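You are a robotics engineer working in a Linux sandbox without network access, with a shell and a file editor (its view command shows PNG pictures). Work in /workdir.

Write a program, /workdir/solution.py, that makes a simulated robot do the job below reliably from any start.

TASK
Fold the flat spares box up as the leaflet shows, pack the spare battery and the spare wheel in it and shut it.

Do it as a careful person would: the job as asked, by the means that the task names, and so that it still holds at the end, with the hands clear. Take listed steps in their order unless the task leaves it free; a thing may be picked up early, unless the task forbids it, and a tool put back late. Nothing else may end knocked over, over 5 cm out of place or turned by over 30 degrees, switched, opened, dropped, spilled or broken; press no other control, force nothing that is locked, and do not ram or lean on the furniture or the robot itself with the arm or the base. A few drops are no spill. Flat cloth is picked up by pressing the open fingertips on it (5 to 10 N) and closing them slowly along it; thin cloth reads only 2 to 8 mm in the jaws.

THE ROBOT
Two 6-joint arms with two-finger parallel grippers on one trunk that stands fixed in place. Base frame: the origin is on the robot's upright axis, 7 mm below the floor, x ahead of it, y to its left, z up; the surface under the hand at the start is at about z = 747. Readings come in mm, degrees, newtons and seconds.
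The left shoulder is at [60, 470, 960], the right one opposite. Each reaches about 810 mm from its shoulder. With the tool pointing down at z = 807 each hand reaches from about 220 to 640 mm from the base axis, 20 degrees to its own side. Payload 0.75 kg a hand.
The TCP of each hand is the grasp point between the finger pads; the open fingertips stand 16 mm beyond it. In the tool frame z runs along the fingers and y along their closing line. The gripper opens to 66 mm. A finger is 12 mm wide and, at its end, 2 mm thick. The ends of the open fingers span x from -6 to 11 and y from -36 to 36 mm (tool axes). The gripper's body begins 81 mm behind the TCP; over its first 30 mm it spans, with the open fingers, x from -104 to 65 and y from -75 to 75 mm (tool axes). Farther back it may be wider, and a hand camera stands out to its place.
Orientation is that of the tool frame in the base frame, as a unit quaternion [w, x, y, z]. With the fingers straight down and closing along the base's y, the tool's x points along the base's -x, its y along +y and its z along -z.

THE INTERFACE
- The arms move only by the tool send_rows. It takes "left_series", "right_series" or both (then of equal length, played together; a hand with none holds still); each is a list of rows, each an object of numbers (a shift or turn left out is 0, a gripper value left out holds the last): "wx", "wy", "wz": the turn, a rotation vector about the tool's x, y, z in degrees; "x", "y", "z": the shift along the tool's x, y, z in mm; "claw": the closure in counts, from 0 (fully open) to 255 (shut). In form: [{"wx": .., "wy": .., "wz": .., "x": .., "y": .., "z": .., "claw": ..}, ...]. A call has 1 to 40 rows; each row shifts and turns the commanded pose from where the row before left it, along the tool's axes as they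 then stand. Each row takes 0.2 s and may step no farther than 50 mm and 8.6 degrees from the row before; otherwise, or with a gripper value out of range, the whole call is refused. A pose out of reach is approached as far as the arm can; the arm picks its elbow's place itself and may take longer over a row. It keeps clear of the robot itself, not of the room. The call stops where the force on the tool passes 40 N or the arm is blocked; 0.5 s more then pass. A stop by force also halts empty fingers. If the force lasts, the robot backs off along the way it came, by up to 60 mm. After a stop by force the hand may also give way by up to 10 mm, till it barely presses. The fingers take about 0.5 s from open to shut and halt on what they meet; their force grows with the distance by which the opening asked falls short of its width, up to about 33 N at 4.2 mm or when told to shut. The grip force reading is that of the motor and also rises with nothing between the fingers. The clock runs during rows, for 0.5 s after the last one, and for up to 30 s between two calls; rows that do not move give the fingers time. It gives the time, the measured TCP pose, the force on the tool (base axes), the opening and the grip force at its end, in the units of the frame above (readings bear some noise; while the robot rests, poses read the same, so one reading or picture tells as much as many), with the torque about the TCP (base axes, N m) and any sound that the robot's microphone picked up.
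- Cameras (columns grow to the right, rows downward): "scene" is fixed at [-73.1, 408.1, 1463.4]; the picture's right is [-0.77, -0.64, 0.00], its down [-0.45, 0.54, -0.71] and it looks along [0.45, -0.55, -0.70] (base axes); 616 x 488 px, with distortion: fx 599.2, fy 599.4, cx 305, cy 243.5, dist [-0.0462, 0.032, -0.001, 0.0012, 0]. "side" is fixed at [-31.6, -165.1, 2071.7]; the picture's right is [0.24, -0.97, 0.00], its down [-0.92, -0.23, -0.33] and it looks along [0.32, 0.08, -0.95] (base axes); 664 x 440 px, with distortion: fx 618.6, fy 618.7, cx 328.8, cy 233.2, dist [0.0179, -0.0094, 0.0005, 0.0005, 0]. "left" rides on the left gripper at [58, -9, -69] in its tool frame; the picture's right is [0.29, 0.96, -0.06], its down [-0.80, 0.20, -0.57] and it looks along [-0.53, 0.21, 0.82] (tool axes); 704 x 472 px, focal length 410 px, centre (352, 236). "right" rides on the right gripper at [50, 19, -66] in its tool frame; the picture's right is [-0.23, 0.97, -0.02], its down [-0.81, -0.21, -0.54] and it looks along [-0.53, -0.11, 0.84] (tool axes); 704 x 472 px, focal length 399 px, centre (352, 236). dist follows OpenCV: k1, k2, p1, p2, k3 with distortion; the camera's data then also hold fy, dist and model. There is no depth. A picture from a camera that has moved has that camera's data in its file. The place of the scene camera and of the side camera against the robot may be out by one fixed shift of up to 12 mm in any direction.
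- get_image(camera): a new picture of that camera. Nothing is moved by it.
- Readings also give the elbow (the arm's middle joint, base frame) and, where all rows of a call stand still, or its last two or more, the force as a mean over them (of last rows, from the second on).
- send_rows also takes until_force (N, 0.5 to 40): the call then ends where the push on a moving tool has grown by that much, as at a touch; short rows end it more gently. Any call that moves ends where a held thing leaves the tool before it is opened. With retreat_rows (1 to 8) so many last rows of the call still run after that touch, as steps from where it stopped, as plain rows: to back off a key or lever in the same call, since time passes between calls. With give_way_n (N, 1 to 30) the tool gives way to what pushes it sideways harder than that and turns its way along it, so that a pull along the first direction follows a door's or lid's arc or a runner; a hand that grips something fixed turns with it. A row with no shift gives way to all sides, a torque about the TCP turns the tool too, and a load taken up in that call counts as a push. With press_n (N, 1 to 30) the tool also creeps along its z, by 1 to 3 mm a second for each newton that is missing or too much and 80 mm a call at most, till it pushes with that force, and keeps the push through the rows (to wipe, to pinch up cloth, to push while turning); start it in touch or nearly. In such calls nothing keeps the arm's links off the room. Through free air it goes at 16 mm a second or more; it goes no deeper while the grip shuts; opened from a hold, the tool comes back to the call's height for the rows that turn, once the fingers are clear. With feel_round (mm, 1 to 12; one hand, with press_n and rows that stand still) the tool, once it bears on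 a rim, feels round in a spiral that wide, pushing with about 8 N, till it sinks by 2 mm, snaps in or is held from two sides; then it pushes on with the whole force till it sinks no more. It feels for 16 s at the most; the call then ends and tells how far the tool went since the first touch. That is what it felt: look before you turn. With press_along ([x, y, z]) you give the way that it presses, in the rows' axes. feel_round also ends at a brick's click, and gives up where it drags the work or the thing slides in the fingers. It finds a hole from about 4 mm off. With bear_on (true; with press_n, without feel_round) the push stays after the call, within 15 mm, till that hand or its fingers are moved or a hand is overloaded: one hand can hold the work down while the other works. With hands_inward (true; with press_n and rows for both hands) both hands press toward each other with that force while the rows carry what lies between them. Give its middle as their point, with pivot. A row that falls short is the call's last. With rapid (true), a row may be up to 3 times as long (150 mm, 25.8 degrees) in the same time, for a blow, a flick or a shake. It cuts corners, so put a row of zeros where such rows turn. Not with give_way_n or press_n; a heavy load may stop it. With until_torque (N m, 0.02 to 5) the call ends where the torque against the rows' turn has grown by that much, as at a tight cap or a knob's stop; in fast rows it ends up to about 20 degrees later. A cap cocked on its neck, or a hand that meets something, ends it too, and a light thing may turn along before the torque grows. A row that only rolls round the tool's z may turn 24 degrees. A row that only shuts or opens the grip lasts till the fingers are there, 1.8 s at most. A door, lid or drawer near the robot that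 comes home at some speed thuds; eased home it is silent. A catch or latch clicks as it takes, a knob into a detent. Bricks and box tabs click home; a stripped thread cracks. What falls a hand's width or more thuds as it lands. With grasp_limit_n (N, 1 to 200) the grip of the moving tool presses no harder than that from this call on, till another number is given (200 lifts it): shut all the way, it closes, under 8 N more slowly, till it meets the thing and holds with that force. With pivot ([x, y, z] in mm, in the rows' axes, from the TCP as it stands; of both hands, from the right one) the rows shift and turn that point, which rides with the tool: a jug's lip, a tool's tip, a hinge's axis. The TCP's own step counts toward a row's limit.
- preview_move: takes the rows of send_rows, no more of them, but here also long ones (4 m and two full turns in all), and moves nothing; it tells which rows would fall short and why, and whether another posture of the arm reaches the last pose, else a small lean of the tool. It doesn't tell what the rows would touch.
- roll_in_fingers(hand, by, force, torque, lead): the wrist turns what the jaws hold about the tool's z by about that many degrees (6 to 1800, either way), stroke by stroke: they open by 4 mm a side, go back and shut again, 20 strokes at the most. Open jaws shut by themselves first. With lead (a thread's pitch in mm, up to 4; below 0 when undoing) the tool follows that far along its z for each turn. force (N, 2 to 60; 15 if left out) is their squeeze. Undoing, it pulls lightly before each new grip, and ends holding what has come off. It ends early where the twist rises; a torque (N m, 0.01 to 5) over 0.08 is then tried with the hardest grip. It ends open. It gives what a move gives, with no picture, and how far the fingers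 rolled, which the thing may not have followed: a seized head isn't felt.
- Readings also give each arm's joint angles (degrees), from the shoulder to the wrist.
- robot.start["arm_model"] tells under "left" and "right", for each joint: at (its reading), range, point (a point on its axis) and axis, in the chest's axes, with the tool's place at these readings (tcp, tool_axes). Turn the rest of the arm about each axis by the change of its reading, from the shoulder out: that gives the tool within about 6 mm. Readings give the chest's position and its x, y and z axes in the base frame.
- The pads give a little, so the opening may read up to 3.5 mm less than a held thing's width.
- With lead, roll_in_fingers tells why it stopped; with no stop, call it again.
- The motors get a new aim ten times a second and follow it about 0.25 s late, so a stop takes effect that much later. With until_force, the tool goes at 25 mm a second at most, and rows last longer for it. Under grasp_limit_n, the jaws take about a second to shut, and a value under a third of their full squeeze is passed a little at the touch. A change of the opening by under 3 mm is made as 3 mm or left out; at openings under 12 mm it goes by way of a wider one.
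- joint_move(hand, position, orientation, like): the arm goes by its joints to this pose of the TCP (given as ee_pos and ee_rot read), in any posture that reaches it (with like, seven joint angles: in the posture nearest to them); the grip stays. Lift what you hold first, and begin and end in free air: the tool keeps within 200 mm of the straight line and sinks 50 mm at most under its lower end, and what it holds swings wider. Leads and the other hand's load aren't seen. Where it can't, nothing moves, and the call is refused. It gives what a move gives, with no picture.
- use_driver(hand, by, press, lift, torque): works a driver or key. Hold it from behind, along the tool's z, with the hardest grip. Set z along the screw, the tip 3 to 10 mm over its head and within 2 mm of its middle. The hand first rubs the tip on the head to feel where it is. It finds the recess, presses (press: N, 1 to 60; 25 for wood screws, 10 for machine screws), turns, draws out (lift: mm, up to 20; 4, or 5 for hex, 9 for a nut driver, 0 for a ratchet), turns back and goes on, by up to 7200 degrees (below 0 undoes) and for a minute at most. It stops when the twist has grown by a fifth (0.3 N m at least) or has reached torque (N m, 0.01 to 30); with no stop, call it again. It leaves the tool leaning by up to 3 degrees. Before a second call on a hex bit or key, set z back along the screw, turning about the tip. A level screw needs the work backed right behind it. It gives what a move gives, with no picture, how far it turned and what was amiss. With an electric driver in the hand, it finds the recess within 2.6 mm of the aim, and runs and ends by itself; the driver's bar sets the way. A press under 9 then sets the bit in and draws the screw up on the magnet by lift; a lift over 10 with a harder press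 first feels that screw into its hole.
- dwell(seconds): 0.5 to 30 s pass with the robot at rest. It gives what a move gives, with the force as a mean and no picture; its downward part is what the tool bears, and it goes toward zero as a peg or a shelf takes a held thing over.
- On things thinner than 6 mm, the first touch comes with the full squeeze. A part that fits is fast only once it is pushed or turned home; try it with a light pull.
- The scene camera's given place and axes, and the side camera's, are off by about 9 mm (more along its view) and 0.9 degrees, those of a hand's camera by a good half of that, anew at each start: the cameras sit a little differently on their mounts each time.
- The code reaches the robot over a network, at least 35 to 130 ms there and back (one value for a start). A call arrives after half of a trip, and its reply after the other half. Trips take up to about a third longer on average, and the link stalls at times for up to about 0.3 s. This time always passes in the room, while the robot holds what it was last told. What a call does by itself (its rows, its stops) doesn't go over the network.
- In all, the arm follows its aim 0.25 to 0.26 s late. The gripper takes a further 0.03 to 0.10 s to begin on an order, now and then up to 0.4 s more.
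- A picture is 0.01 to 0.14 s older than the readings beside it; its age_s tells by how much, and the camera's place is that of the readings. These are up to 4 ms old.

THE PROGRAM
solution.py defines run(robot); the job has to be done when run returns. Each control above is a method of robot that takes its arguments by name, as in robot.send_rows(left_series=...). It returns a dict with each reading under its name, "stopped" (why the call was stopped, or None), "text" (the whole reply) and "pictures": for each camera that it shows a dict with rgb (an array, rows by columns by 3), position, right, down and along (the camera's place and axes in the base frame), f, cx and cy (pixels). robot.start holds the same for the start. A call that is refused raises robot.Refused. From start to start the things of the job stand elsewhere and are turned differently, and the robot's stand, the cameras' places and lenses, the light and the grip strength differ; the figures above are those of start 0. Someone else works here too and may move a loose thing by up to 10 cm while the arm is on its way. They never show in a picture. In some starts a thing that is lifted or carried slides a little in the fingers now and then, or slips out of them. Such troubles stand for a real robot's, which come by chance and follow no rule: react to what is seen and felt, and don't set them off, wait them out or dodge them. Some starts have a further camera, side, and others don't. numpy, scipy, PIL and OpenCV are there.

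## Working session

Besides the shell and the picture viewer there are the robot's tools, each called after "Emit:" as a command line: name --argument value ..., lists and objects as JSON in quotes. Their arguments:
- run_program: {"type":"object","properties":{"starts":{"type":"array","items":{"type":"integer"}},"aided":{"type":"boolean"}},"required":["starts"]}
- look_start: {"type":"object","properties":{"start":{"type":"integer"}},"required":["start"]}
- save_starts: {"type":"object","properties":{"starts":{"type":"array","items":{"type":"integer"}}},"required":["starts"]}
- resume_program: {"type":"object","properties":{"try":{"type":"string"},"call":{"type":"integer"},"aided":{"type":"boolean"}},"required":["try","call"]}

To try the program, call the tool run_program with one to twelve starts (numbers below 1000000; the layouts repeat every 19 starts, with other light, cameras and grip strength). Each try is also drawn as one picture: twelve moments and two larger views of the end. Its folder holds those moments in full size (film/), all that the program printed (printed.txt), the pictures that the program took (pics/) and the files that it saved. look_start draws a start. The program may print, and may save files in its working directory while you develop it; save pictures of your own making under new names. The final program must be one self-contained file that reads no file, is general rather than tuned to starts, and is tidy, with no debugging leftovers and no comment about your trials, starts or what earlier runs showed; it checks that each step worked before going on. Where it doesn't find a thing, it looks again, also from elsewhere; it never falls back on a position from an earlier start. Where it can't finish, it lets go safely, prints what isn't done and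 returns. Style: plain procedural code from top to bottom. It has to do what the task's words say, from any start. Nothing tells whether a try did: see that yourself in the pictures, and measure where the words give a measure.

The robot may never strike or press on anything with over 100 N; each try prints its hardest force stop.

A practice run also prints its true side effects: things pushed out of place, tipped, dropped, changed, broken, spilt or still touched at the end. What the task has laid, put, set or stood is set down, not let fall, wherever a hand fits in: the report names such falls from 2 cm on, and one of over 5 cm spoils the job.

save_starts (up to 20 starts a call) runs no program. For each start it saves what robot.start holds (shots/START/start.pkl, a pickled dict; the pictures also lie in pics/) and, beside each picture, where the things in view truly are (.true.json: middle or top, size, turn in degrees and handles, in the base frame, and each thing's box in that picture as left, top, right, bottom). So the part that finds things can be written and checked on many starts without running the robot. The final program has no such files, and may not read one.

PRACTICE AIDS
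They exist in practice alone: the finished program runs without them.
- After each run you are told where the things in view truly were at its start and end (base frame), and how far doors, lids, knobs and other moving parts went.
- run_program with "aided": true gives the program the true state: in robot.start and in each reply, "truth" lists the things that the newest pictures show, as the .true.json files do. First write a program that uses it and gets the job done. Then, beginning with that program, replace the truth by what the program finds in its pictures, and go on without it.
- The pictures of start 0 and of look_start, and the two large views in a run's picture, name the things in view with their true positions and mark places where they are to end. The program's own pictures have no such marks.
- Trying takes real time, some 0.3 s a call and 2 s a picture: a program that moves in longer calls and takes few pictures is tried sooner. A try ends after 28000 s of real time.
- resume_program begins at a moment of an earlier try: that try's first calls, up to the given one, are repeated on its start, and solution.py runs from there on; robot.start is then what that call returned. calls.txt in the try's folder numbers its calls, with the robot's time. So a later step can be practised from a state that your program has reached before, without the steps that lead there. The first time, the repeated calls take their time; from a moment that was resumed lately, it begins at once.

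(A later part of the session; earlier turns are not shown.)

View /workdir/pics/a.png

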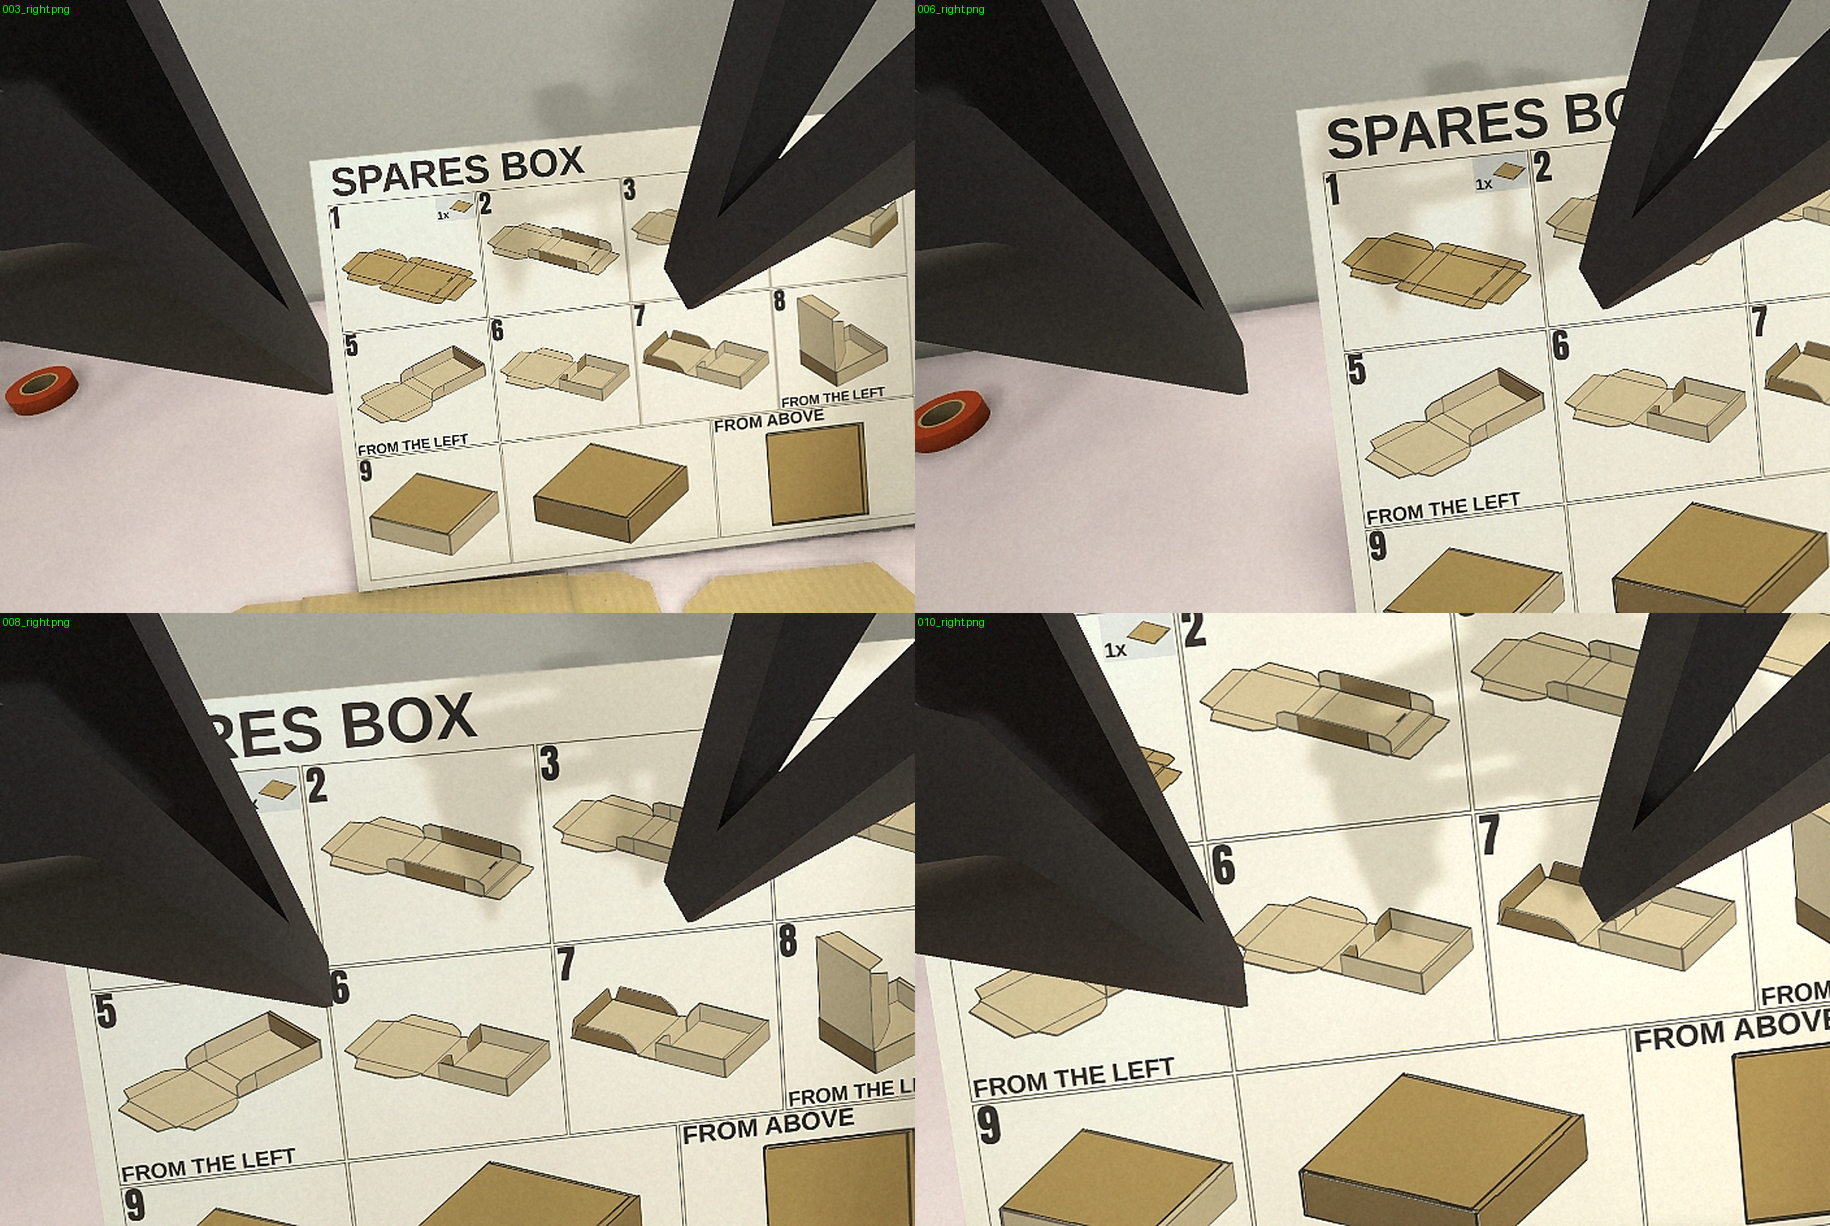

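View /workdir/pics/b.png

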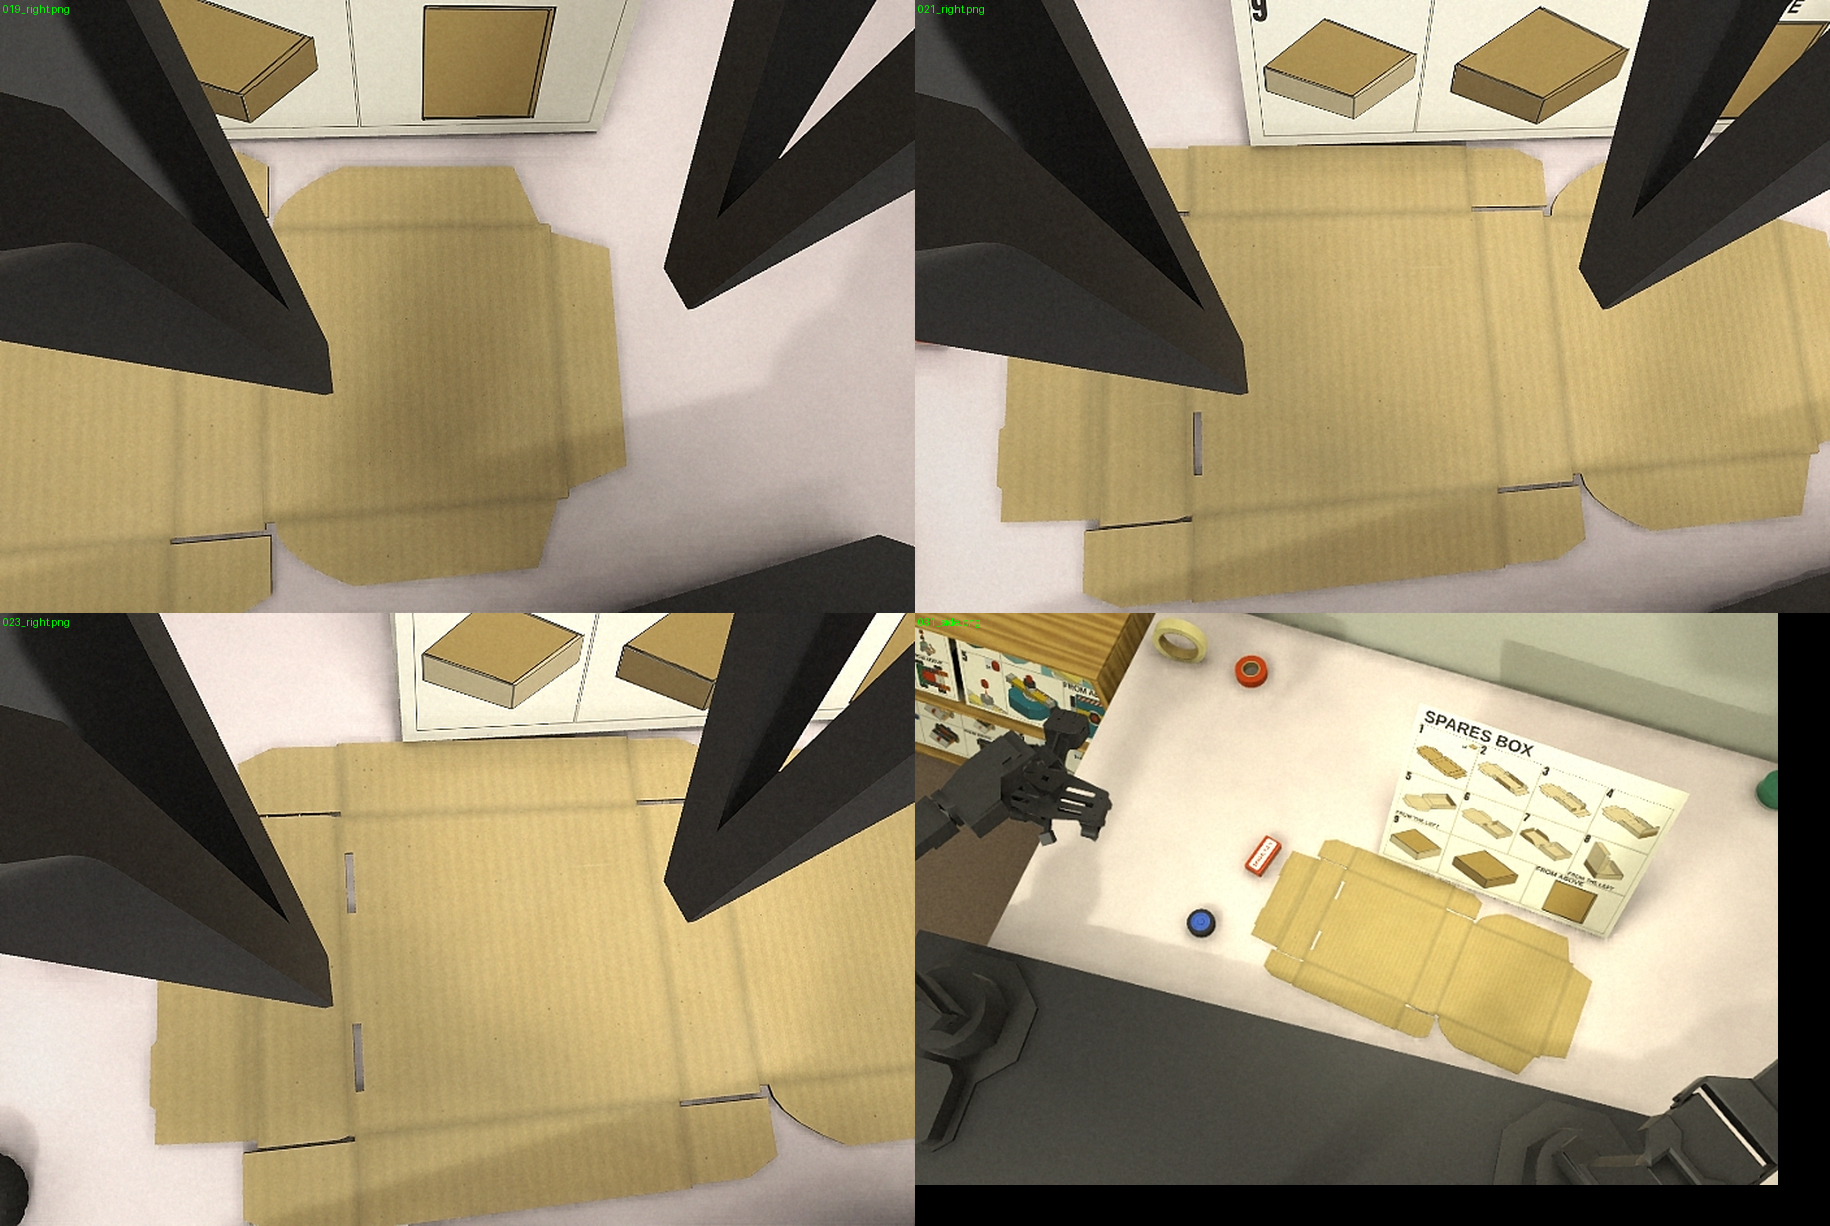

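```bash
cd /workdir; cat > geo0.py <<'E'
import json,glob,pickle,numpy as np
from collections import defaultdict
A=[]
for s in range(19):
    T={}
    for f in glob.glob(f'shots/{s}/pics/*.true.json'):
        for t in json.load(open(f))['things']: T[t['name']]=t
    P={}
    for n,t in T.items():
        if not n.startswith('flat'): continue
        n=n[16:]
        for k in('centre','pivot','top'):
            if k in t: P[n+':'+k]=np.array(t[k][:2])
        if 'handles' in t: P[n+':h']=np.array(t['handles'][0][:2])
    b=T['flat spares box']
    A.append([P,np.array(b['centre'][:2]),np.radians(b['yaw']-180)])
    print(s,b['foot_top_z'],b['centre'][2],T['flat spares box inside']['top'][2],set(t['pivot'][2] for t in T.values() if 'pivot' in t),end=' | ')
R=lambda a:np.array([[np.cos(a),-np.sin(a)],[np.sin(a),np.cos(a)]])
for it in range(10):
    M=defaultdict(list)
    for P,c,a in A:
        for k,p in P.items(): M[k].append(R(-a)@(p-c))
    m={k:np.mean(v,0) for k,v in M.items()}
    for e in A:
        P=e[0];x=np.array([m[k] for k in P]);y=np.array(list(P.values()))
        xc=x-x.mean(0);yc=y-y.mean(0)
        a=np.arctan2((xc[:,0]*yc[:,1]-xc[:,1]*yc[:,0]).sum(),(xc*yc).sum()); e[2]=a;e[1]=y.mean(0)-R(a)@x.mean(0)
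print()
for k in sorted(M): print(k,np.round(m[k],2),np.round(np.std(M[k],0),2),len(M[k]))
for i,e in enumerate(A): print(i,np.round(e[1],2),round(np.degrees(e[2]),2),end=' | ')
pickle.dump((m,[(e[1],e[2]) for e in A]),open('truthgeo.pkl','wb'))
print()
for s in range(20):
    d=pickle.load(open(f'shots/{s}/start.pkl','rb'))
    from scipy.spatial.transform import Rotation as Rot
    o=''
    for h in('left','right'):
        q=d[h+'_ee_rot'];Rt=Rot.from_quat(q[1:]+q[:1]).as_matrix();c=d['pictures'][h]
        o+=f" {np.round(Rt.T@(c['position']-d[h+'_ee_pos']))} {np.round(Rt.T@c['along'],2)} f{c['f']:.0f} {c['rgb'].shape[:2]} {'dist' in c}"
    print(s,o,d['chest position'])
E
python3 geo0.py
```

```text
0 [747.0, 750.0] 748.0 750.0 {748.0} | 1 [733.0, 736.0] 735.0 736.0 {735.0} | 2 [741.0, 744.0] 743.0 744.0 {743.0} | 3 [740.0, 743.0] 742.0 743.0 {742.0} | 4 [742.0, 745.0] 744.0 745.0 {744.0} | 5 [747.0, 750.0] 748.0 750.0 {748.0} | 6 [734.0, 737.0] 735.0 737.0 {735.0} | 7 [741.0, 744.0] 743.0 744.0 {743.0} | 8 [750.0, 753.0] 751.0 753.0 {751.0} | 9 [734.0, 737.0] 735.0 737.0 {735.0} | 10 [734.0, 737.0] 735.0 737.0 {735.0} | 11 [737.0, 740.0] 739.0 740.0 {739.0} | 12 [743.0, 746.0] 744.0 746.0 {744.0} | 13 [737.0, 740.0] 739.0 740.0 {739.0} | 14 [737.0, 740.0] 738.0 740.0 {738.0} | 15 [739.0, 742.0] 741.0 742.0 {741.0} | 16 [743.0, 746.0] 745.0 746.0 {745.0} | 17 [745.0, 748.0] 746.0 748.0 {746.0} | 18 [734.0, 737.0] 736.0 737.0 {736.0} | 
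:centre [ 0. -0.] [0.28 0.27] 19
back wall:centre [-1.1000e-01 -1.2081e+02] [0.27 0.24] 19
back wall:pivot [-8.000e-02 -9.677e+01] [0.24 0.23] 19
front wall:centre [  0.22 120.64] [0.27 0.28] 19
front wall:pivot [ 0.   96.51] [0.34 0.29] 19
inner wall:centre [  0.24 175.17] [0.24 0.27] 18
inner wall:h [  0.25 190.56] [0.29 0.24] 18
inner wall:pivot [1.200e-01 1.513e+02] [0.25 0.26] 18
inside:top [-0.07 -1.77] [0.27 0.29] 19
left back ear:centre [ 115.25 -120.47] [0.27 0.22] 19
left back ear:h [ 105.47 -140.78] [0.27 0.28] 19
left back ear:pivot [115.87 -93.42] [0.18 0.25] 19
left front ear:centre [115.62 122.31] [0.3  0.26] 18
left front ear:h [106.   144.88] [0.2  0.25] 18
left front ear:pivot [116.41  92.96] [0.28 0.31] 18
left lid wing:centre [ 105.82 -239.65] [0.22 0.28] 7
left lid wing:h [ 118.7  -250.57] [0.21 0.26] 7
left lid wing:pivot [  86.88 -236.42] [0.28 0.31] 7
left side:centre [115.59  -0.14] [0.23 0.29] 19
left side:pivot [91.49 -0.35] [0.22 0.25] 19
lid flap:centre [  -0.54 -347.19] [0.08 0.25] 2
lid flap:h [  -0.45 -359.89] [0.2  0.09] 2
lid flap:pivot [  -0.52 -327.82] [0.13 0.02] 2
lid:centre [  -0.42 -236.28] [0.31 0.28] 19
lid:pivot [-1.3000e-01 -1.4464e+02] [0.23 0.28] 19
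right back ear:centre [-115.66 -119.99] [0.22 0.23] 16
right back ear:h [-111.5  -140.69] [0.26 0.27] 16
right back ear:pivot [-116.27  -93.11] [0.23 0.31] 16
right front ear:centre [-115.43  122.56] [0.26 0.31] 17
right front ear:h [-111.15  145.19] [0.2  0.25] 17
right front ear:pivot [-116.22   93.26] [0.33 0.27] 17
right lid wing:centre [-106.1  -239.52] [0.21 0.26] 11
right lid wing:h [-119.38 -250.29] [0.31 0.3 ] 11
right lid wing:pivot [ -87.36 -236.35] [0.3  0.32] 11
right side:centre [-115.58    0.23] [0.28 0.25] 17
right side:pivot [-9.158e+01  4.000e-02] [0.29 0.26] 17
wall top:centre [  0.18 148.17] [0.27 0.23] 19
wall top:pivot [9.000e-02 1.445e+02] [0.26 0.32] 19
0 [ 378.76 -110.09] -9.27 | 1 [ 404.03 -110.13] 26.24 | 2 [ 464.43 -112.82] 12.8 | 3 [342.86 -89.44] 14.92 | 4 [384.77 -94.28] -18.54 | 5 [427.63 -70.69] 15.42 | 6 [385.37 -93.85] 12.6 | 7 [367.85   7.14] 16.05 | 8 [292.35 -41.05] 7.39 | 9 [ 346.23 -121.32] 2.38 | 10 [ 389.67 -186.99] -0.84 | 11 [ 381.78 -166.39] -19.34 | 12 [ 380.85 -207.97] -2.17 | 13 [ 353.36 -229.18] -49.27 | 14 [ 322.27 -132.4 ] -0.71 | 15 [ 325.83 -177.7 ] -5.12 | 16 [ 283.45 -155.63] -1.41 | 17 [ 326.27 -220.06] -6.06 | 18 [ 295.77 -127.21] 14.96 | 
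0  [ 59.  -9. -70.] [-0.53  0.21  0.82] f410 (472, 704) False [ 49.  18. -65.] [-0.53 -0.11  0.84] f399 (472, 704) False [-0.0, -0.0, 959.9]
1  [ 54. -14. -65.] [-0.56  0.16  0.81] f418 (472, 704) False [ 50.   6. -68.] [-0.58 -0.19  0.79] f465 (472, 704) False [-0.1, 0.2, 960.0]
2  [ 47. -18. -66.] [-0.51  0.14  0.85] f418 (472, 704) False [ 51.  12. -67.] [-0.53 -0.08  0.84] f438 (472, 704) False [-0.0, 0.0, 960.0]
3  [ 54. -20. -69.] [-0.55  0.19  0.81] f456 (472, 704) False [ 49.  11. -62.] [-0.57 -0.17  0.8 ] f498 (472, 704) False [-0.2, 0.1, 960.1]
4  [ 51. -12. -68.] [-0.61  0.2   0.77] f453 (472, 704) False [ 51.   7. -66.] [-0.53 -0.08  0.85] f432 (472, 704) False [0.1, -0.1, 959.9]
5  [ 53. -16. -68.] [-0.66  0.11  0.75] f494 (472, 704) False [ 53.  12. -64.] [-0.54 -0.21  0.81] f431 (472, 704) False [0.2, 0.1, 960.0]
6  [ 50. -14. -68.] [-0.64  0.16  0.75] f493 (472, 704) False [ 56.  14. -67.] [-0.54 -0.14  0.83] f399 (472, 704) False [-0.0, -0.1, 960.0]
7  [ 47. -16. -69.] [-0.56  0.1   0.82] f478 (472, 704) False [ 48.  14. -68.] [-0.58 -0.11  0.81] f414 (472, 704) False [-0.1, -0.0, 959.9]
8  [ 44. -17. -64.] [-0.5   0.19  0.85] f477 (472, 704) False [ 51.  10. -65.] [-0.6  -0.22  0.77] f416 (472, 704) False [-0.0, 0.1, 960.0]
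9  [ 47. -13. -67.] [-0.57  0.1   0.82] f407 (472, 704) False [ 47.  15. -64.] [-0.63 -0.15  0.76] f482 (472, 704) False [-0.0, 0.2, 959.9]
10  [ 56. -19. -69.] [-0.52  0.07  0.85] f410 (472, 704) False [ 54.   7. -63.] [-0.57 -0.19  0.8 ] f426 (472, 704) False [-0.0, 0.0, 960.1]
11  [ 53. -15. -70.] [-0.53  0.07  0.85] f412 (472, 704) False [ 51.  11. -66.] [-0.53 -0.12  0.84] f422 (472, 704) False [0.0, 0.0, 959.9]
12  [ 53. -15. -69.] [-0.59  0.13  0.8 ] f470 (472, 704) False [ 48.  14. -62.] [-0.6  -0.15  0.78] f445 (472, 704) False [-0.1, 0.2, 960.0]
13  [ 45. -11. -65.] [-0.53  0.17  0.83] f407 (472, 704) False [ 54.  11. -64.] [-0.61 -0.09  0.79] f459 (472, 704) False [0.1, -0.1, 959.9]
14  [ 48. -18. -70.] [-0.54  0.2   0.82] f414 (472, 704) False [ 50.   9. -62.] [-0.63 -0.17  0.76] f397 (472, 704) False [-0.1, -0.2, 959.9]
15  [ 47. -11. -67.] [-0.62  0.21  0.76] f405 (472, 704) False [ 50.  18. -67.] [-0.56 -0.14  0.82] f398 (472, 704) False [0.1, -0.1, 959.9]
16  [ 51. -10. -66.] [-0.6   0.14  0.78] f502 (472, 704) False [ 50.   9. -66.] [-0.62 -0.11  0.77] f451 (472, 704) False [0.0, -0.1, 960.1]
17  [ 47. -12. -64.] [-0.58  0.14  0.8 ] f401 (472, 704) False [ 43.  15. -63.] [-0.61 -0.18  0.77] f481 (472, 704) False [0.1, 0.2, 959.9]
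18  [ 55.  -9. -64.] [-0.56  0.16  0.82] f481 (472, 704) False [ 50.   5. -63.] [-0.57 -0.22  0.79] f475 (472, 704) False [0.1, 0.1, 959.7]
19  [ 51. -11. -69.] [-0.63  0.17  0.76] f409 (472, 704) False [ 54.  11. -64.] [-0.63 -0.19  0.75] f496 (472, 704) False [-0.2, 0.1, 959.9]
```

```bash
cd /workdir; mkdir -p src; cat > src/kin.py <<'E'
import numpy as np
import cv2
from scipy.spatial.transform import Rotation

HANDS = ("left", "right")
MIRROR = {"left": -1.0, "right": 1.0}
SHOULDER = {"left": np.array([60.0, 470.0, 960.0]), "right": np.array([60.0, -470.0, 960.0])}
UPPER_ARM = np.array([60.0, 0.0, 300.0])
FOREARM = 300.0
WRIST_TO_TCP = 199.8
JOINT_LOW = np.array([-175.0, -104.0, 2.0, -175.0, -105.0, -175.0])
JOINT_HIGH = np.array([175.0, 70.0, 178.0, 175.0, 126.0, 175.0])
EX, EY, EZ = np.eye(3)
DOWN = np.diag([-1.0, 1.0, -1.0])


def vec(*values):
    return np.array(values, float)


def unit(v):
    return v / np.linalg.norm(v)


def turn(rotvec):
    """Rotation matrix of a rotation vector in degrees."""
    return cv2.Rodrigues(np.radians(np.asarray(rotvec, float)))[0]


def turn_vector(R):
    return Rotation.from_matrix(R).as_rotvec(degrees=True)


def rx(a):
    return turn(EX * a)


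def ry(a):
    return turn(EY * a)


def rz(a):
    return turn(EZ * a)


def pose(R=np.eye(3), p=(0.0, 0.0, 0.0)):
    T = np.eye(4)
    T[:3, :3] = R
    T[:3, 3] = p
    return T


def inv(T):
    return pose(T[:3, :3].T, -T[:3, :3].T @ T[:3, 3])


def apply(T, points):
    return np.asarray(points, float) @ T[:3, :3].T + T[:3, 3]


def about(point, rotvec):
    """The motion that turns about an axis through a point."""
    R = turn(rotvec)
    return pose(R, point - R @ point)


def arm_chain(hand, q):
    """Tool pose, joint axes and points on them for six joint angles."""
    s = MIRROR[hand]
    R1 = rz(s * q[0])
    elbow = SHOULDER[hand] + R1 @ ry(q[1]) @ UPPER_ARM
    R3 = R1 @ ry(q[1] + q[2])
    wrist = elbow + FOREARM * R3[:, 2]
    R5 = R3 @ rz(s * q[3]) @ ry(q[4])
    R6 = R5 @ rz(s * q[5])
    axes = np.array([s * EZ, R1[:, 1], R1[:, 1], s * R3[:, 2], R5[:, 1], s * R5[:, 2]])
    points = np.array([SHOULDER[hand], SHOULDER[hand], elbow, wrist, wrist, wrist])
    return pose(R6, wrist + WRIST_TO_TCP * R6[:, 2]), axes, points


def joints_for(hand, T):
    """Elbow-up joint angles for a tool pose, or None if it is too far."""
    s = MIRROR[hand]
    w = T[:3, 3] - WRIST_TO_TCP * T[:3, 2] - SHOULDER[hand]
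    reach, upper = np.linalg.norm(w), np.linalg.norm(UPPER_ARM)
    if reach >= upper + FOREARM:
        return None
    azimuth = np.degrees(np.arctan2(w[1], w[0]))
    slope = np.degrees(np.arctan2(np.hypot(w[0], w[1]), w[2]))
    a = np.degrees(np.arccos((upper ** 2 + reach ** 2 - FOREARM ** 2) / (2 * upper * reach)))
    b = np.degrees(np.arccos((FOREARM ** 2 + reach ** 2 - upper ** 2) / (2 * FOREARM * reach)))
    shoulder = slope - a - np.degrees(np.arctan2(UPPER_ARM[0], UPPER_ARM[2]))
    W = (rz(azimuth) @ ry(slope + b)).T @ T[:3, :3]
    roll, bend, spin = np.degrees([np.arctan2(W[1, 2], W[0, 2]), np.arccos(np.clip(W[2, 2], -1, 1)),
                                   np.arctan2(W[2, 1], -W[2, 0])])
    return vec(s * azimuth, shoulder, slope + b - shoulder, s * roll, bend, s * spin)


def reachable(hand, T, margin=3.0):
    q = joints_for(hand, T)
    return q is not None and bool(np.all(q > JOINT_LOW + margin) and np.all(q < JOINT_HIGH - margin))


def read_pose(reply, hand):
    w, x, y, z = reply[hand + "_ee_rot"]
    return pose(Rotation.from_quat([x, y, z, w]).as_matrix(), reply[hand + "_ee_pos"])
E
cat > src/exp1.py <<'E'

import pickle,time
def run(robot):
    S=robot.start
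    cmd={h:read_pose(S,h) for h in HANDS}
    log=[]; last=[S]
    def go(h,T,claw=None):
        T0=cmd[h]; rv=turn_vector(T0[:3,:3].T@T[:3,:3]); d=T[:3,3]-T0[:3,3]
        n=int(max(1,np.ceil(np.linalg.norm(d)/40),np.ceil(np.linalg.norm(rv)/8)))
        rows=[];Rc=T0[:3,:3]
        for i in range(n):
            row=dict(zip(('x','y','z','wx','wy','wz'),map(float,[*(Rc.T@d/n),*(rv/n)])))
            if claw is not None: row['claw']=claw
            rows.append(row); Rc=Rc@turn(rv/n)
        r=robot.send_rows(**{h+'_series':rows+[{'x':0}]*2}); cmd[h]=T; last[0]=r
        E=read_pose(r,h)
        print('GO',h,np.round(T[:3,3]),'err',np.round(E[:3,3]-T[:3,3],1),np.round(np.delete(r[h+'_joint angles'],2)-joints_for(h,T),1),r[h+'_force'],r['stopped'],r[h+'_finger_gap'])
    def pic(c):
        r=robot.get_image(camera=c); log.append((c,last[0],r))
    def ok(h,T):
        T0=cmd[h]; rv=turn_vector(T0[:3,:3].T@T[:3,:3]); d=T[:3,3]-T0[:3,3]; q0=joints_for(h,T0)
        for t in np.linspace(0,1,20):
            U=pose(T0[:3,:3]@turn(rv*t),T0[:3,3]+d*t)
            if not reachable(h,U): return False
            q=joints_for(h,U)
            if abs(q-q0).max()>30 or q[4]<15: return False
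            q0=q
        return True
    box=[t for t in S['truth'] if t['name']=='flat spares box'][0]
    B=pose(rz(box['yaw']-180),box['centre'])
    rng=np.random.default_rng(1)
    for h,o in(('right','left'),('left','right')):
        go(o,pose(DOWN,(350,-450*MIRROR[o],1050)))
        n=0
        while n<24:
            tgt=apply(B,(rng.uniform(-50,50),rng.uniform(-250,120) if h=='right' else rng.uniform(-50,120),0))
            R=turn((rng.uniform(-40,40),rng.uniform(-40,40),0))@rz(rng.uniform(-130,130))@DOWN
            dist=rng.uniform(240,380)
            p=tgt-R@(vec(-.56,0,.82)*dist+vec(50,0,-66))
            T=pose(R,p)
            if p[2]<box['centre'][2]+70 or p[0]<280 or p[0]>480 or apply(T,(0,0,-120))[0]<300 or apply(T,(0,0,-120))[0]>520 or (R@vec(-.56,0,.82))[2]>-.6 or not ok(h,T): continue
            go(h,T); pic(h); n+=1
        go(h,pose(DOWN,(330,-MIRROR[h]*330,900)))
        for c in(0,60,120,180,220,255):
            go(h,cmd[h],c); pic(h)
        go(h,cmd[h],0)
    pic('scene')
    pickle.dump(log,open('log.pkl','wb'))
E
cat src/kin.py src/exp1.py > solution.py; python3 -c "
import pickle,sys
sys.path.insert(0,'src')
from kin import *
d=pickle.load(open('shots/0/start.pkl','rb'))
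for h in HANDS:
  print(joints_for(h,read_pose(d,h)).round(2),d[h+'_joint angles'],arm_chain(h,np.delete(d['arm_model'][h]['at'],2))[0].round(3),d[h+'_ee_pos'])
"
```

```text
[5.148e+01 1.495e+01 8.041e+01 7.000e-02 8.529e+01 5.136e+01] [51.5, 15.1, 0.0, 80.3, 0.1, 85.4, 51.3] [[-1.000000e+00  3.000000e-03 -9.000000e-03  3.288470e+02]
 [ 3.000000e-03  1.000000e+00  9.000000e-03  1.318080e+02]
 [ 9.000000e-03  9.000000e-03 -1.000000e+00  1.006479e+03]
 [ 0.000000e+00  0.000000e+00  0.000000e+00  1.000000e+00]] [328.7, 132.0, 1006.6]
[ 5.976e+01  9.780e+00  7.573e+01 -5.000e-02  9.525e+01  5.975e+01] [59.8, 9.9, 0.0, 75.6, 0.0, 95.3, 59.7] [[-1.000000e+00 -2.000000e-03 -7.000000e-03  2.649750e+02]
 [-2.000000e-03  1.000000e+00 -1.200000e-02 -1.183820e+02]
 [ 7.000000e-03 -1.200000e-02 -1.000000e+00  1.069026e+03]
 [ 0.000000e+00  0.000000e+00  0.000000e+00  1.000000e+00]] [264.9, -118.9, 1069.1]
```

Emit:
run_program --starts '[10,4]' --aided true

```text
start 10: the program ran to its end; ended at 194 s after 127 calls; force stops 0; side effects: none; picture: runs/003_start10/film.png
truly, at the start (base frame, mm): flat spares box middle [390.0, -187.0, 735.0], turned 179.0 degrees; spare battery middle [449.0, 105.0, 743.0], turned -31.0 degrees; flat spares box inside top [390.0, -189.0, 737.0], turned 179.0 degrees; spare wheel middle [343.0, 54.0, 743.0], turned -85.0 degrees; flat spares box right side middle [274.0, -185.0, 735.0], turned to 0.0 degrees (shut 90.0, open 0.0); flat spares box right front ear middle [276.0, -63.0, 735.0], turned to -0.0 degrees (shut 90.0, open 0.0); flat spares box front wall middle [392.0, -66.0, 735.0], turned to -0.0 degrees (shut 90.0, open 0.0); flat spares box wall top middle [392.0, -39.0, 735.0], turned to -0.0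 degrees (shut 90.0, open 0.0); flat spares box right back ear middle [272.0, -305.0, 735.0], turned to 0.0 degrees (shut 90.0, open 0.0); flat spares box back wall middle [388.0, -308.0, 735.0], turned to -0.0 degrees (shut 90.0, open 0.0); flat spares box inner wall middle [392.0, -12.0, 735.0], turned to 0.0 degrees (shut 90.0, open 0.0); flat spares box left side middle [505.0, -189.0, 735.0], turned to 0.0 degrees (shut 90.0, open 0.0); flat spares box left front ear middle [507.0, -66.0, 735.0], turned to -0.0 degrees (shut 90.0, open 0.0); flat spares box left back ear middle [503.0, -309.0, 735.0], turned to 0.0 degrees (shut 90.0, open 0.0); flat spares box right lid wing middle [280.0, -425.0, 735.0], turned to 0.0 degrees (shut 90.0, open 0.0); flat spares box lid middle [386.0, -423.0, 735.0], turned to 0.0 degrees (shut 90.0, open 0.0)
truly, at the end (base frame, mm): flat spares box middle [390.0, -187.0, 735.0], turned 179.0 degrees; spare battery middle [449.0, 105.0, 743.0], turned -31.0 degrees; flat spares box inside top [390.0, -189.0, 737.0], turned 179.0 degrees; spare wheel middle [343.0, 54.0, 743.0], turned -85.0 degrees; flat spares box lid middle [386.0, -423.0, 735.0], turned to 0.0 degrees (shut 90.0, open 0.0); flat spares box right lid wing middle [280.0, -425.0, 735.0], turned to 0.0 degrees (shut 90.0, open 0.0); flat spares box lid flap middle [384.0, -534.0, 735.0], turned to 0.0 degrees (shut 90.0, open 0.0); flat spares box left lid wing middle [492.0, -428.0, 735.0], turned to 0.0 degrees (shut 90.0, open 0.0); flat spares box back wall middle [388.0, -308.0, 735.0], turned to -0.0 degrees (shut 90.0, open 0.0); flat spares box right back ear middle [272.0, -305.0, 735.0], turned to 0.0 degrees (shut 90.0, open 0.0); flat spares box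 left back ear middle [503.0, -309.0, 735.0], turned to 0.0 degrees (shut 90.0, open 0.0); flat spares box inner wall middle [392.0, -12.0, 735.0], turned to 0.0 degrees (shut 90.0, open 0.0); flat spares box wall top middle [392.0, -39.0, 735.0], turned to -0.0 degrees (shut 90.0, open 0.0); flat spares box right side middle [274.0, -185.0, 735.0], turned to 0.0 degrees (shut 90.0, open 0.0); spares box leaflet middle [688.0, -343.0, 867.0], turned -88.0 degrees; flat spares box right front ear middle [276.0, -63.0, 735.0], turned to -0.0 degrees (shut 90.0, open 0.0)
truly, parts that move: flat spares box right side turns from 90 (shut) to 0 (open) degrees: 0 at the start, 0 to 0 on the way, 0 at the end; flat spares box right front ear turns from 90 (shut) to 0 (open) degrees: -0 at the start, -0 to -0 on the way, -0 at the end; flat spares box front wall turns from 90 (shut) to 0 (open) degrees: -0 at the start, -0 to -0 on the way, -0 at the end; flat spares box wall top turns from 90 (shut) to 0 (open) degrees: -0 at the start, -0 to -0 on the way, -0 at the end; flat spares box right back ear turns from 90 (shut) to 0 (open) degrees: 0 at the start, 0 to 0 on the way, 0 at the end; flat spares box back wall turns from 90 (shut) to 0 (open) degrees: -0 at the start, -0 to -0 on the way, -0 at the end; flat spares box inner wall turns from 90 (shut) to 0 (open) degrees: 0 at the start, 0 to 0 on the way, 0 at the end; flat spares box left side turns from 90 (shut) to 0 (open) degrees: 0 at the start, 0 to 0 on the way, 0 at the end
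-0.4] [-0.4, 1.4, -3.7] None 66.0
GO left [342. -57. 861.] err [ 3.6 -0.5 10.1] [-0.4 -0.6 -0.7  0.4  0.3 -0.3] [1.8, -3.3, 3.8] None 66.0
GO left [353. -23. 913.] err [ -2.7  -0.7 -16.4] [ 0.1  2.  -0.4  0.2  0.2 -0.6] [11.7, -12.1, -2.7] None 66.0
GO left [436. -69. 895.] err [-0.4  1.3  4.3] [-0.1 -0.9  1.1  0.5 -0.6 -0.1] [-12.0, 15.1, -1.3] None 66.0
GO left [376. -50. 906.] err [0.1 0.5 5.2] [-0.1 -0.7  0.6  0.4 -0.4  0.2] [-12.1, 12.6, -0.1] None 66.0
GO left [288. -86. 952.] err [ -0.5   2.1 -21.8] [-0.2  1.9  0.4  0.4 -0.  -0.4] [0.3, -0.6, -5.3] None 66.0
GO left [ 331. -133.  889.] err [-1.6  0.5  4.9] [ 0.1 -0.7  0.4  0.   0.   0.2] [-7.5, 17.4, -0.3] None 66.0
GO left [383.  31. 906.] err [-2.6 -1.7  5.3] [ 0.2 -0.4 -0.1  0.4  0.3  0.4] [-13.2, 11.6, -1.5] None 66.0
GO left [ 360. -102.  975.] err [-1.1  2.3  3. ] [-0.  -0.9  1.3  0.3 -0.9 -0.3] [-7.5, 13.2, -3.0] None 66.0
GO left [360. -55. 967.] err [ -2.9   0.4 -16.4] [ 0.2  1.5  0.  -0.   0.3  0.2] [7.1, -13.0, -0.7] None 66.0
GO left [336. -82. 937.] err [-0.7  1.4  4.5] [-0.1 -0.6  0.3 -0.  -0.   0.2] [-7.0, 12.7, -1.1] None 66.0
GO left [384. -41. 847.] err [-2.1 -0.3  5.8] [ 0.1 -0.5 -0.   0.3  0.6  0.4] [-11.1, 12.3, 0.5] None 66.0
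GO left [302. -47. 864.] err [ -0.4   2.6 -15.2] [-0.2  1.8 -0.5 -0.2  0.5 -0.1] [8.6, -12.9, -3.8] None 66.0
GO left [322. -41. 840.] err [-0.   1.5  5.6] [-0.2 -0.6 -0.   0.1  0.8  0.2] [-4.5, 9.1, 3.0] None 66.0
GO left [347.  38. 977.] err [  0.6  -0.1 -17.2] [-0.2  2.2 -0.5  0.4  0.4  0.1] [1.4, -0.9, -6.1] None 66.0
GO left [435. 133. 916.] err [-0.1 -1.7  5.7] [ 0.1 -0.3 -0.4  0.2  0.3 -0.1] [2.7, -1.9, 2.5] None 66.0
GO left [330. 330. 900.] err [-1.  -1.  -2.7] [-0.4  0.8 -0.4  1.2  0.4 -0.9] [9.1, -4.4, -0.7] None 66.0
GO left [330. 330. 900.] err [-1.  -1.  -2.7] [-0.4  0.8 -0.4  1.2  0.4 -0.9] [8.8, -3.5, -0.8] None 66.0
GO left [330. 330. 900.] err [-1.3 -1.  -2.7] [-0.2  0.7 -0.3  0.8  0.3 -0.3] [9.3, -3.4, -1.0] None 50.0
GO left [330. 330. 900.] err [-1.  -1.2 -2.7] [-0.2  0.7 -0.3  0.8  0.2 -0.3] [8.2, -4.6, -1.3] None 35.0
GO left [330. 330. 900.] err [-1.1 -1.1 -2.7] [-0.2  0.7 -0.3  0.8  0.2 -0.3] [2.4, -1.5, -4.3] None 19.0
GO left [330. 330. 900.] err [-1.2 -1.1 -2.7] [-0.2  0.7 -0.3  0.8  0.2 -0.3] [3.4, -1.9, -3.7] None 10.0
GO left [330. 330. 900.] err [-1.3 -1.  -2.7] [-0.2  0.7 -0.3  0.8  0.2 -0.3] [2.4, -1.3, -4.2] None 0.0
GO left [330. 330. 900.] err [-1.3 -1.  -2.7] [-0.2  0.7 -0.3  0.8  0.2 -0.3] [2.5, -1.8, -3.9] None 66.0

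start 4: the program ran to its end; ended at 193 s after 127 calls; force stops 0; side effects: none; picture: runs/003_start4/film.png
truly, at the start (base frame, mm): flat spares box middle [385.0, -94.0, 744.0], turned 161.0 degrees; spare battery middle [505.0, 164.0, 752.0], turned -36.0 degrees; flat spares box inside top [384.0, -96.0, 745.0], turned 161.0 degrees; spare wheel middle [340.0, 167.0, 751.0], turned -67.0 degrees; flat spares box inner wall middle [441.0, 72.0, 744.0], turned to 0.0 degrees (shut 90.0, open 0.0); flat spares box right front ear middle [314.0, 59.0, 744.0], turned to -0.0 degrees (shut 90.0, open 0.0); flat spares box wall top middle [432.0, 46.0, 744.0], turned to -0.0 degrees (shut 90.0, open 0.0); flat spares box back wall middle [346.0, -209.0, 744.0], turned to -0.0 degrees (shut 90.0, open 0.0); flat spares box front wall middle [423.0, 20.0, 744.0], turned to -0.0 degrees (shut 90.0, open 0.0); flat spares box right back ear middle [237.0, -171.0, 744.0], turned to 0.0 degrees (shut 90.0, open 0.0); flat spares box right side middle [275.0, -57.0, 744.0], turned to 0.0 degrees (shut 90.0, open 0.0); flat spares box left back ear middle [456.0, -245.0, 744.0], turned to 0.0 degrees (shut 90.0, open 0.0); flat spares box lid middle [309.0, -318.0, 744.0], turned to 0.0 degrees (shut 90.0, open 0.0); flat spares box left side middle [494.0, -131.0, 744.0], turned to 0.0 degrees (shut 90.0, open 0.0); flat spares box right lid wing middle [208.0, -288.0, 744.0], turned to 0.0 degrees (shut 90.0, open 0.0); flat spares box left front ear middle [533.0, -15.0, 744.0], turned to -0.0 degrees (shut 90.0, open 0.0)
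truly, at the end (base frame, mm): flat spares box middle [385.0, -94.0, 744.0], turned 161.0 degrees; spare battery middle [505.0, 164.0, 752.0], turned -36.0 degrees; flat spares box inside top [384.0, -96.0, 745.0], turned 161.0 degrees; spare wheel middle [340.0, 167.0, 751.0], turned -67.0 degrees; flat spares box right front ear middle [314.0, 59.0, 744.0], turned to -0.0 degrees (shut 90.0, open 0.0); flat spares box lid flap middle [274.0, -423.0, 744.0], turned to 0.0 degrees (shut 90.0, open 0.0); flat spares box inner wall middle [441.0, 72.0, 744.0], turned to 0.0 degrees (shut 90.0, open 0.0); flat spares box left lid wing middle [409.0, -355.0, 744.0], turned to 0.0 degrees (shut 90.0, open 0.0); flat spares box lid middle [309.0, -318.0, 744.0], turned to 0.0 degrees (shut 90.0, open 0.0); flat spares box wall top middle [432.0, 46.0, 744.0], turned to -0.0 degrees (shut 90.0, open 0.0); flat spares box front wall middle [423.0, 20.0, 744.0], turned to -0.0 degrees (shut 90.0, open 0.0); flat spares box right lid wing middle [208.0, -288.0, 744.0], turned to 0.0 degrees (shut 90.0, open 0.0); flat spares box left back ear middle [456.0, -245.0, 744.0], turned to 0.0 degrees (shut 90.0, open 0.0); flat spares box back wall middle [346.0, -209.0, 744.0], turned to -0.0 degrees (shut 90.0, open 0.0); flat spares box right side middle [275.0, -57.0, 744.0], turned to 0.0 degrees (shut 90.0, open 0.0); flat spares box right back ear middle [237.0, -171.0, 744.0], turned to 0.0 degrees (shut 90.0, open 0.0)
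truly, parts that move: flat spares box inner wall turns from 90 (shut) to 0 (open) degrees: 0 at the start, 0 to 0 on the way, 0 at the end; flat spares box right front ear turns from 90 (shut) to 0 (open) degrees: -0 at the start, -0 to -0 on the way, -0 at the end; flat spares box wall top turns from 90 (shut) to 0 (open) degrees: -0 at the start, -0 to -0 on the way, -0 at the end; flat spares box back wall turns from 90 (shut) to 0 (open) degrees: -0 at the start, -0 to -0 on the way, -0 at the end; flat spares box front wall turns from 90 (shut) to 0 (open) degrees: -0 at the start, -0 to -0 on the way, -0 at the end; flat spares box right back ear turns from 90 (shut) to 0 (open) degrees: 0 at the start, 0 to 0 on the way, 0 at the end; flat spares box right side turns from 90 (shut) to 0 (open) degrees: 0 at the start, 0 to 0 on the way, 0 at the end; flat spares box left back ear turns from 90 (shut) to 0 (open) degrees: 0 at the start, 0 to 0 on the way, 0 at the end
 -0.1] [15.7, -11.8, 0.6] None 66.1
GO left [ 287. -101.  987.] err [2.2 0.1 1.8] [-0.   0.5 -1.2 -0.4  0.6 -0. ] [-10.8, 20.4, -6.8] None 66.1
GO left [326.  40. 980.] err [  0.3  -1.1 -11.7] [ 0.3  1.6 -0.7 -0.8  0.4  0.5] [9.3, -10.8, 1.5] None 66.1
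GO left [380. 175. 951.] err [ 1.2 -1.4 -7.6] [ 0.1  1.6 -0.8 -0.1  0.5 -0.1] [9.2, -9.3, 0.5] None 66.1
GO left [467.  79. 922.] err [ 1.6 -0.5  3.2] [ 0.   1.4 -3.3 -0.1  1.9 -0.2] [-16.6, 15.1, -5.3] None 66.1
GO left [389. 174. 949.] err [  1.5   0.4 -10.9] [-0.   2.1 -1.1 -0.2  0.8 -0.2] [13.3, -6.9, -1.4] None 66.1
GO left [367. -82. 918.] err [2.6 2.9 1.8] [-0.2 -0.3  0.3 -0.5 -0.1 -0.1] [-9.6, 14.9, -2.2] None 66.1
GO left [409.  68. 962.] err [ 0.7 -0.6  2.6] [ 0.   0.4 -1.   0.   0.6  0.4] [-15.2, 10.4, -3.6] None 66.1
GO left [406.  -1. 862.] err [  2.4   2.4 -11.5] [-0.3  1.9 -1.6 -0.2  1.1 -0. ] [9.8, -13.1, -0.5] None 66.1
GO left [304.  57. 862.] err [  0.8   1.8 -11.6] [-0.3  1.8 -0.6 -0.3  0.3 -0.5] [8.9, -8.9, -3.4] None 66.1
GO left [458. 178. 888.] err [-0.7 -1.7  2.3] [ 0.1 -0.2 -0.1  0.2 -0.  -0. ] [-14.9, 7.0, -1.5] None 66.1
GO left [402. 101. 913.] err [3.3 0.2 1.2] [-0.1  0.6 -1.4 -0.3  0.7 -0.1] [-5.1, 3.9, 1.4] None 66.1
GO left [408.  36. 954.] err [  2.1   0.4 -18.7] [-0.2  2.8 -1.6 -0.1  0.9 -0.2] [13.4, -19.1, 1.9] None 66.1
GO left [325.  57. 931.] err [  3.8   1.5 -14.1] [-0.3  2.4 -1.1 -0.5  0.7 -0.7] [8.0, -14.0, -0.1] None 66.1
GO left [ 347. -107.  918.] err [ 0.8  1.7 -0.2] [-0.1  0.1 -0.3 -0.3  0.5 -0.2] [-9.2, 19.8, -1.8] None 66.1
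GO left [318. -58. 926.] err [-0.5  0.8  1.5] [ 0.2 -0.2 -0.1 -0.5  0.2  0.1] [-12.6, 18.9, -3.5] None 66.1
GO left [330. 330. 900.] err [ 0.9 -3.  -4.7] [ 0.2  1.4 -0.7  0.4 -0.1 -0.4] [8.3, -6.2, -1.0] None 66.1
GO left [330. 330. 900.] err [ 0.9 -3.  -4.7] [ 0.2  1.4 -0.7  0.4 -0.1 -0.4] [8.6, -5.2, -0.8] None 66.1
GO left [330. 330. 900.] err [ 1.  -2.5 -4.8] [ 0.1  1.3 -0.5  0.4 -0.3 -0.5] [9.0, -6.0, -1.6] None 50.2
GO left [330. 330. 900.] err [ 1.  -2.5 -4.8] [ 0.1  1.3 -0.5  0.4 -0.3 -0.5] [2.2, -2.3, -3.6] None 35.0
GO left [330. 330. 900.] err [ 1.  -2.5 -4.8] [ 0.1  1.3 -0.5  0.4 -0.3 -0.5] [2.3, -2.0, -2.8] None 19.0
GO left [330. 330. 900.] err [ 1.  -2.5 -4.8] [ 0.1  1.3 -0.5  0.4 -0.3 -0.5] [2.9, -1.9, -3.3] None 9.9
GO left [330. 330. 900.] err [ 1.  -2.5 -4.8] [ 0.1  1.3 -0.5  0.4 -0.3 -0.5] [3.1, -2.2, -3.3] None 0.0
GO left [330. 330. 900.] err [ 1.  -2.5 -4.8] [ 0.1  1.3 -0.5  0.4 -0.3 -0.5] [2.8, -2.0, -4.4] None 66.1
```

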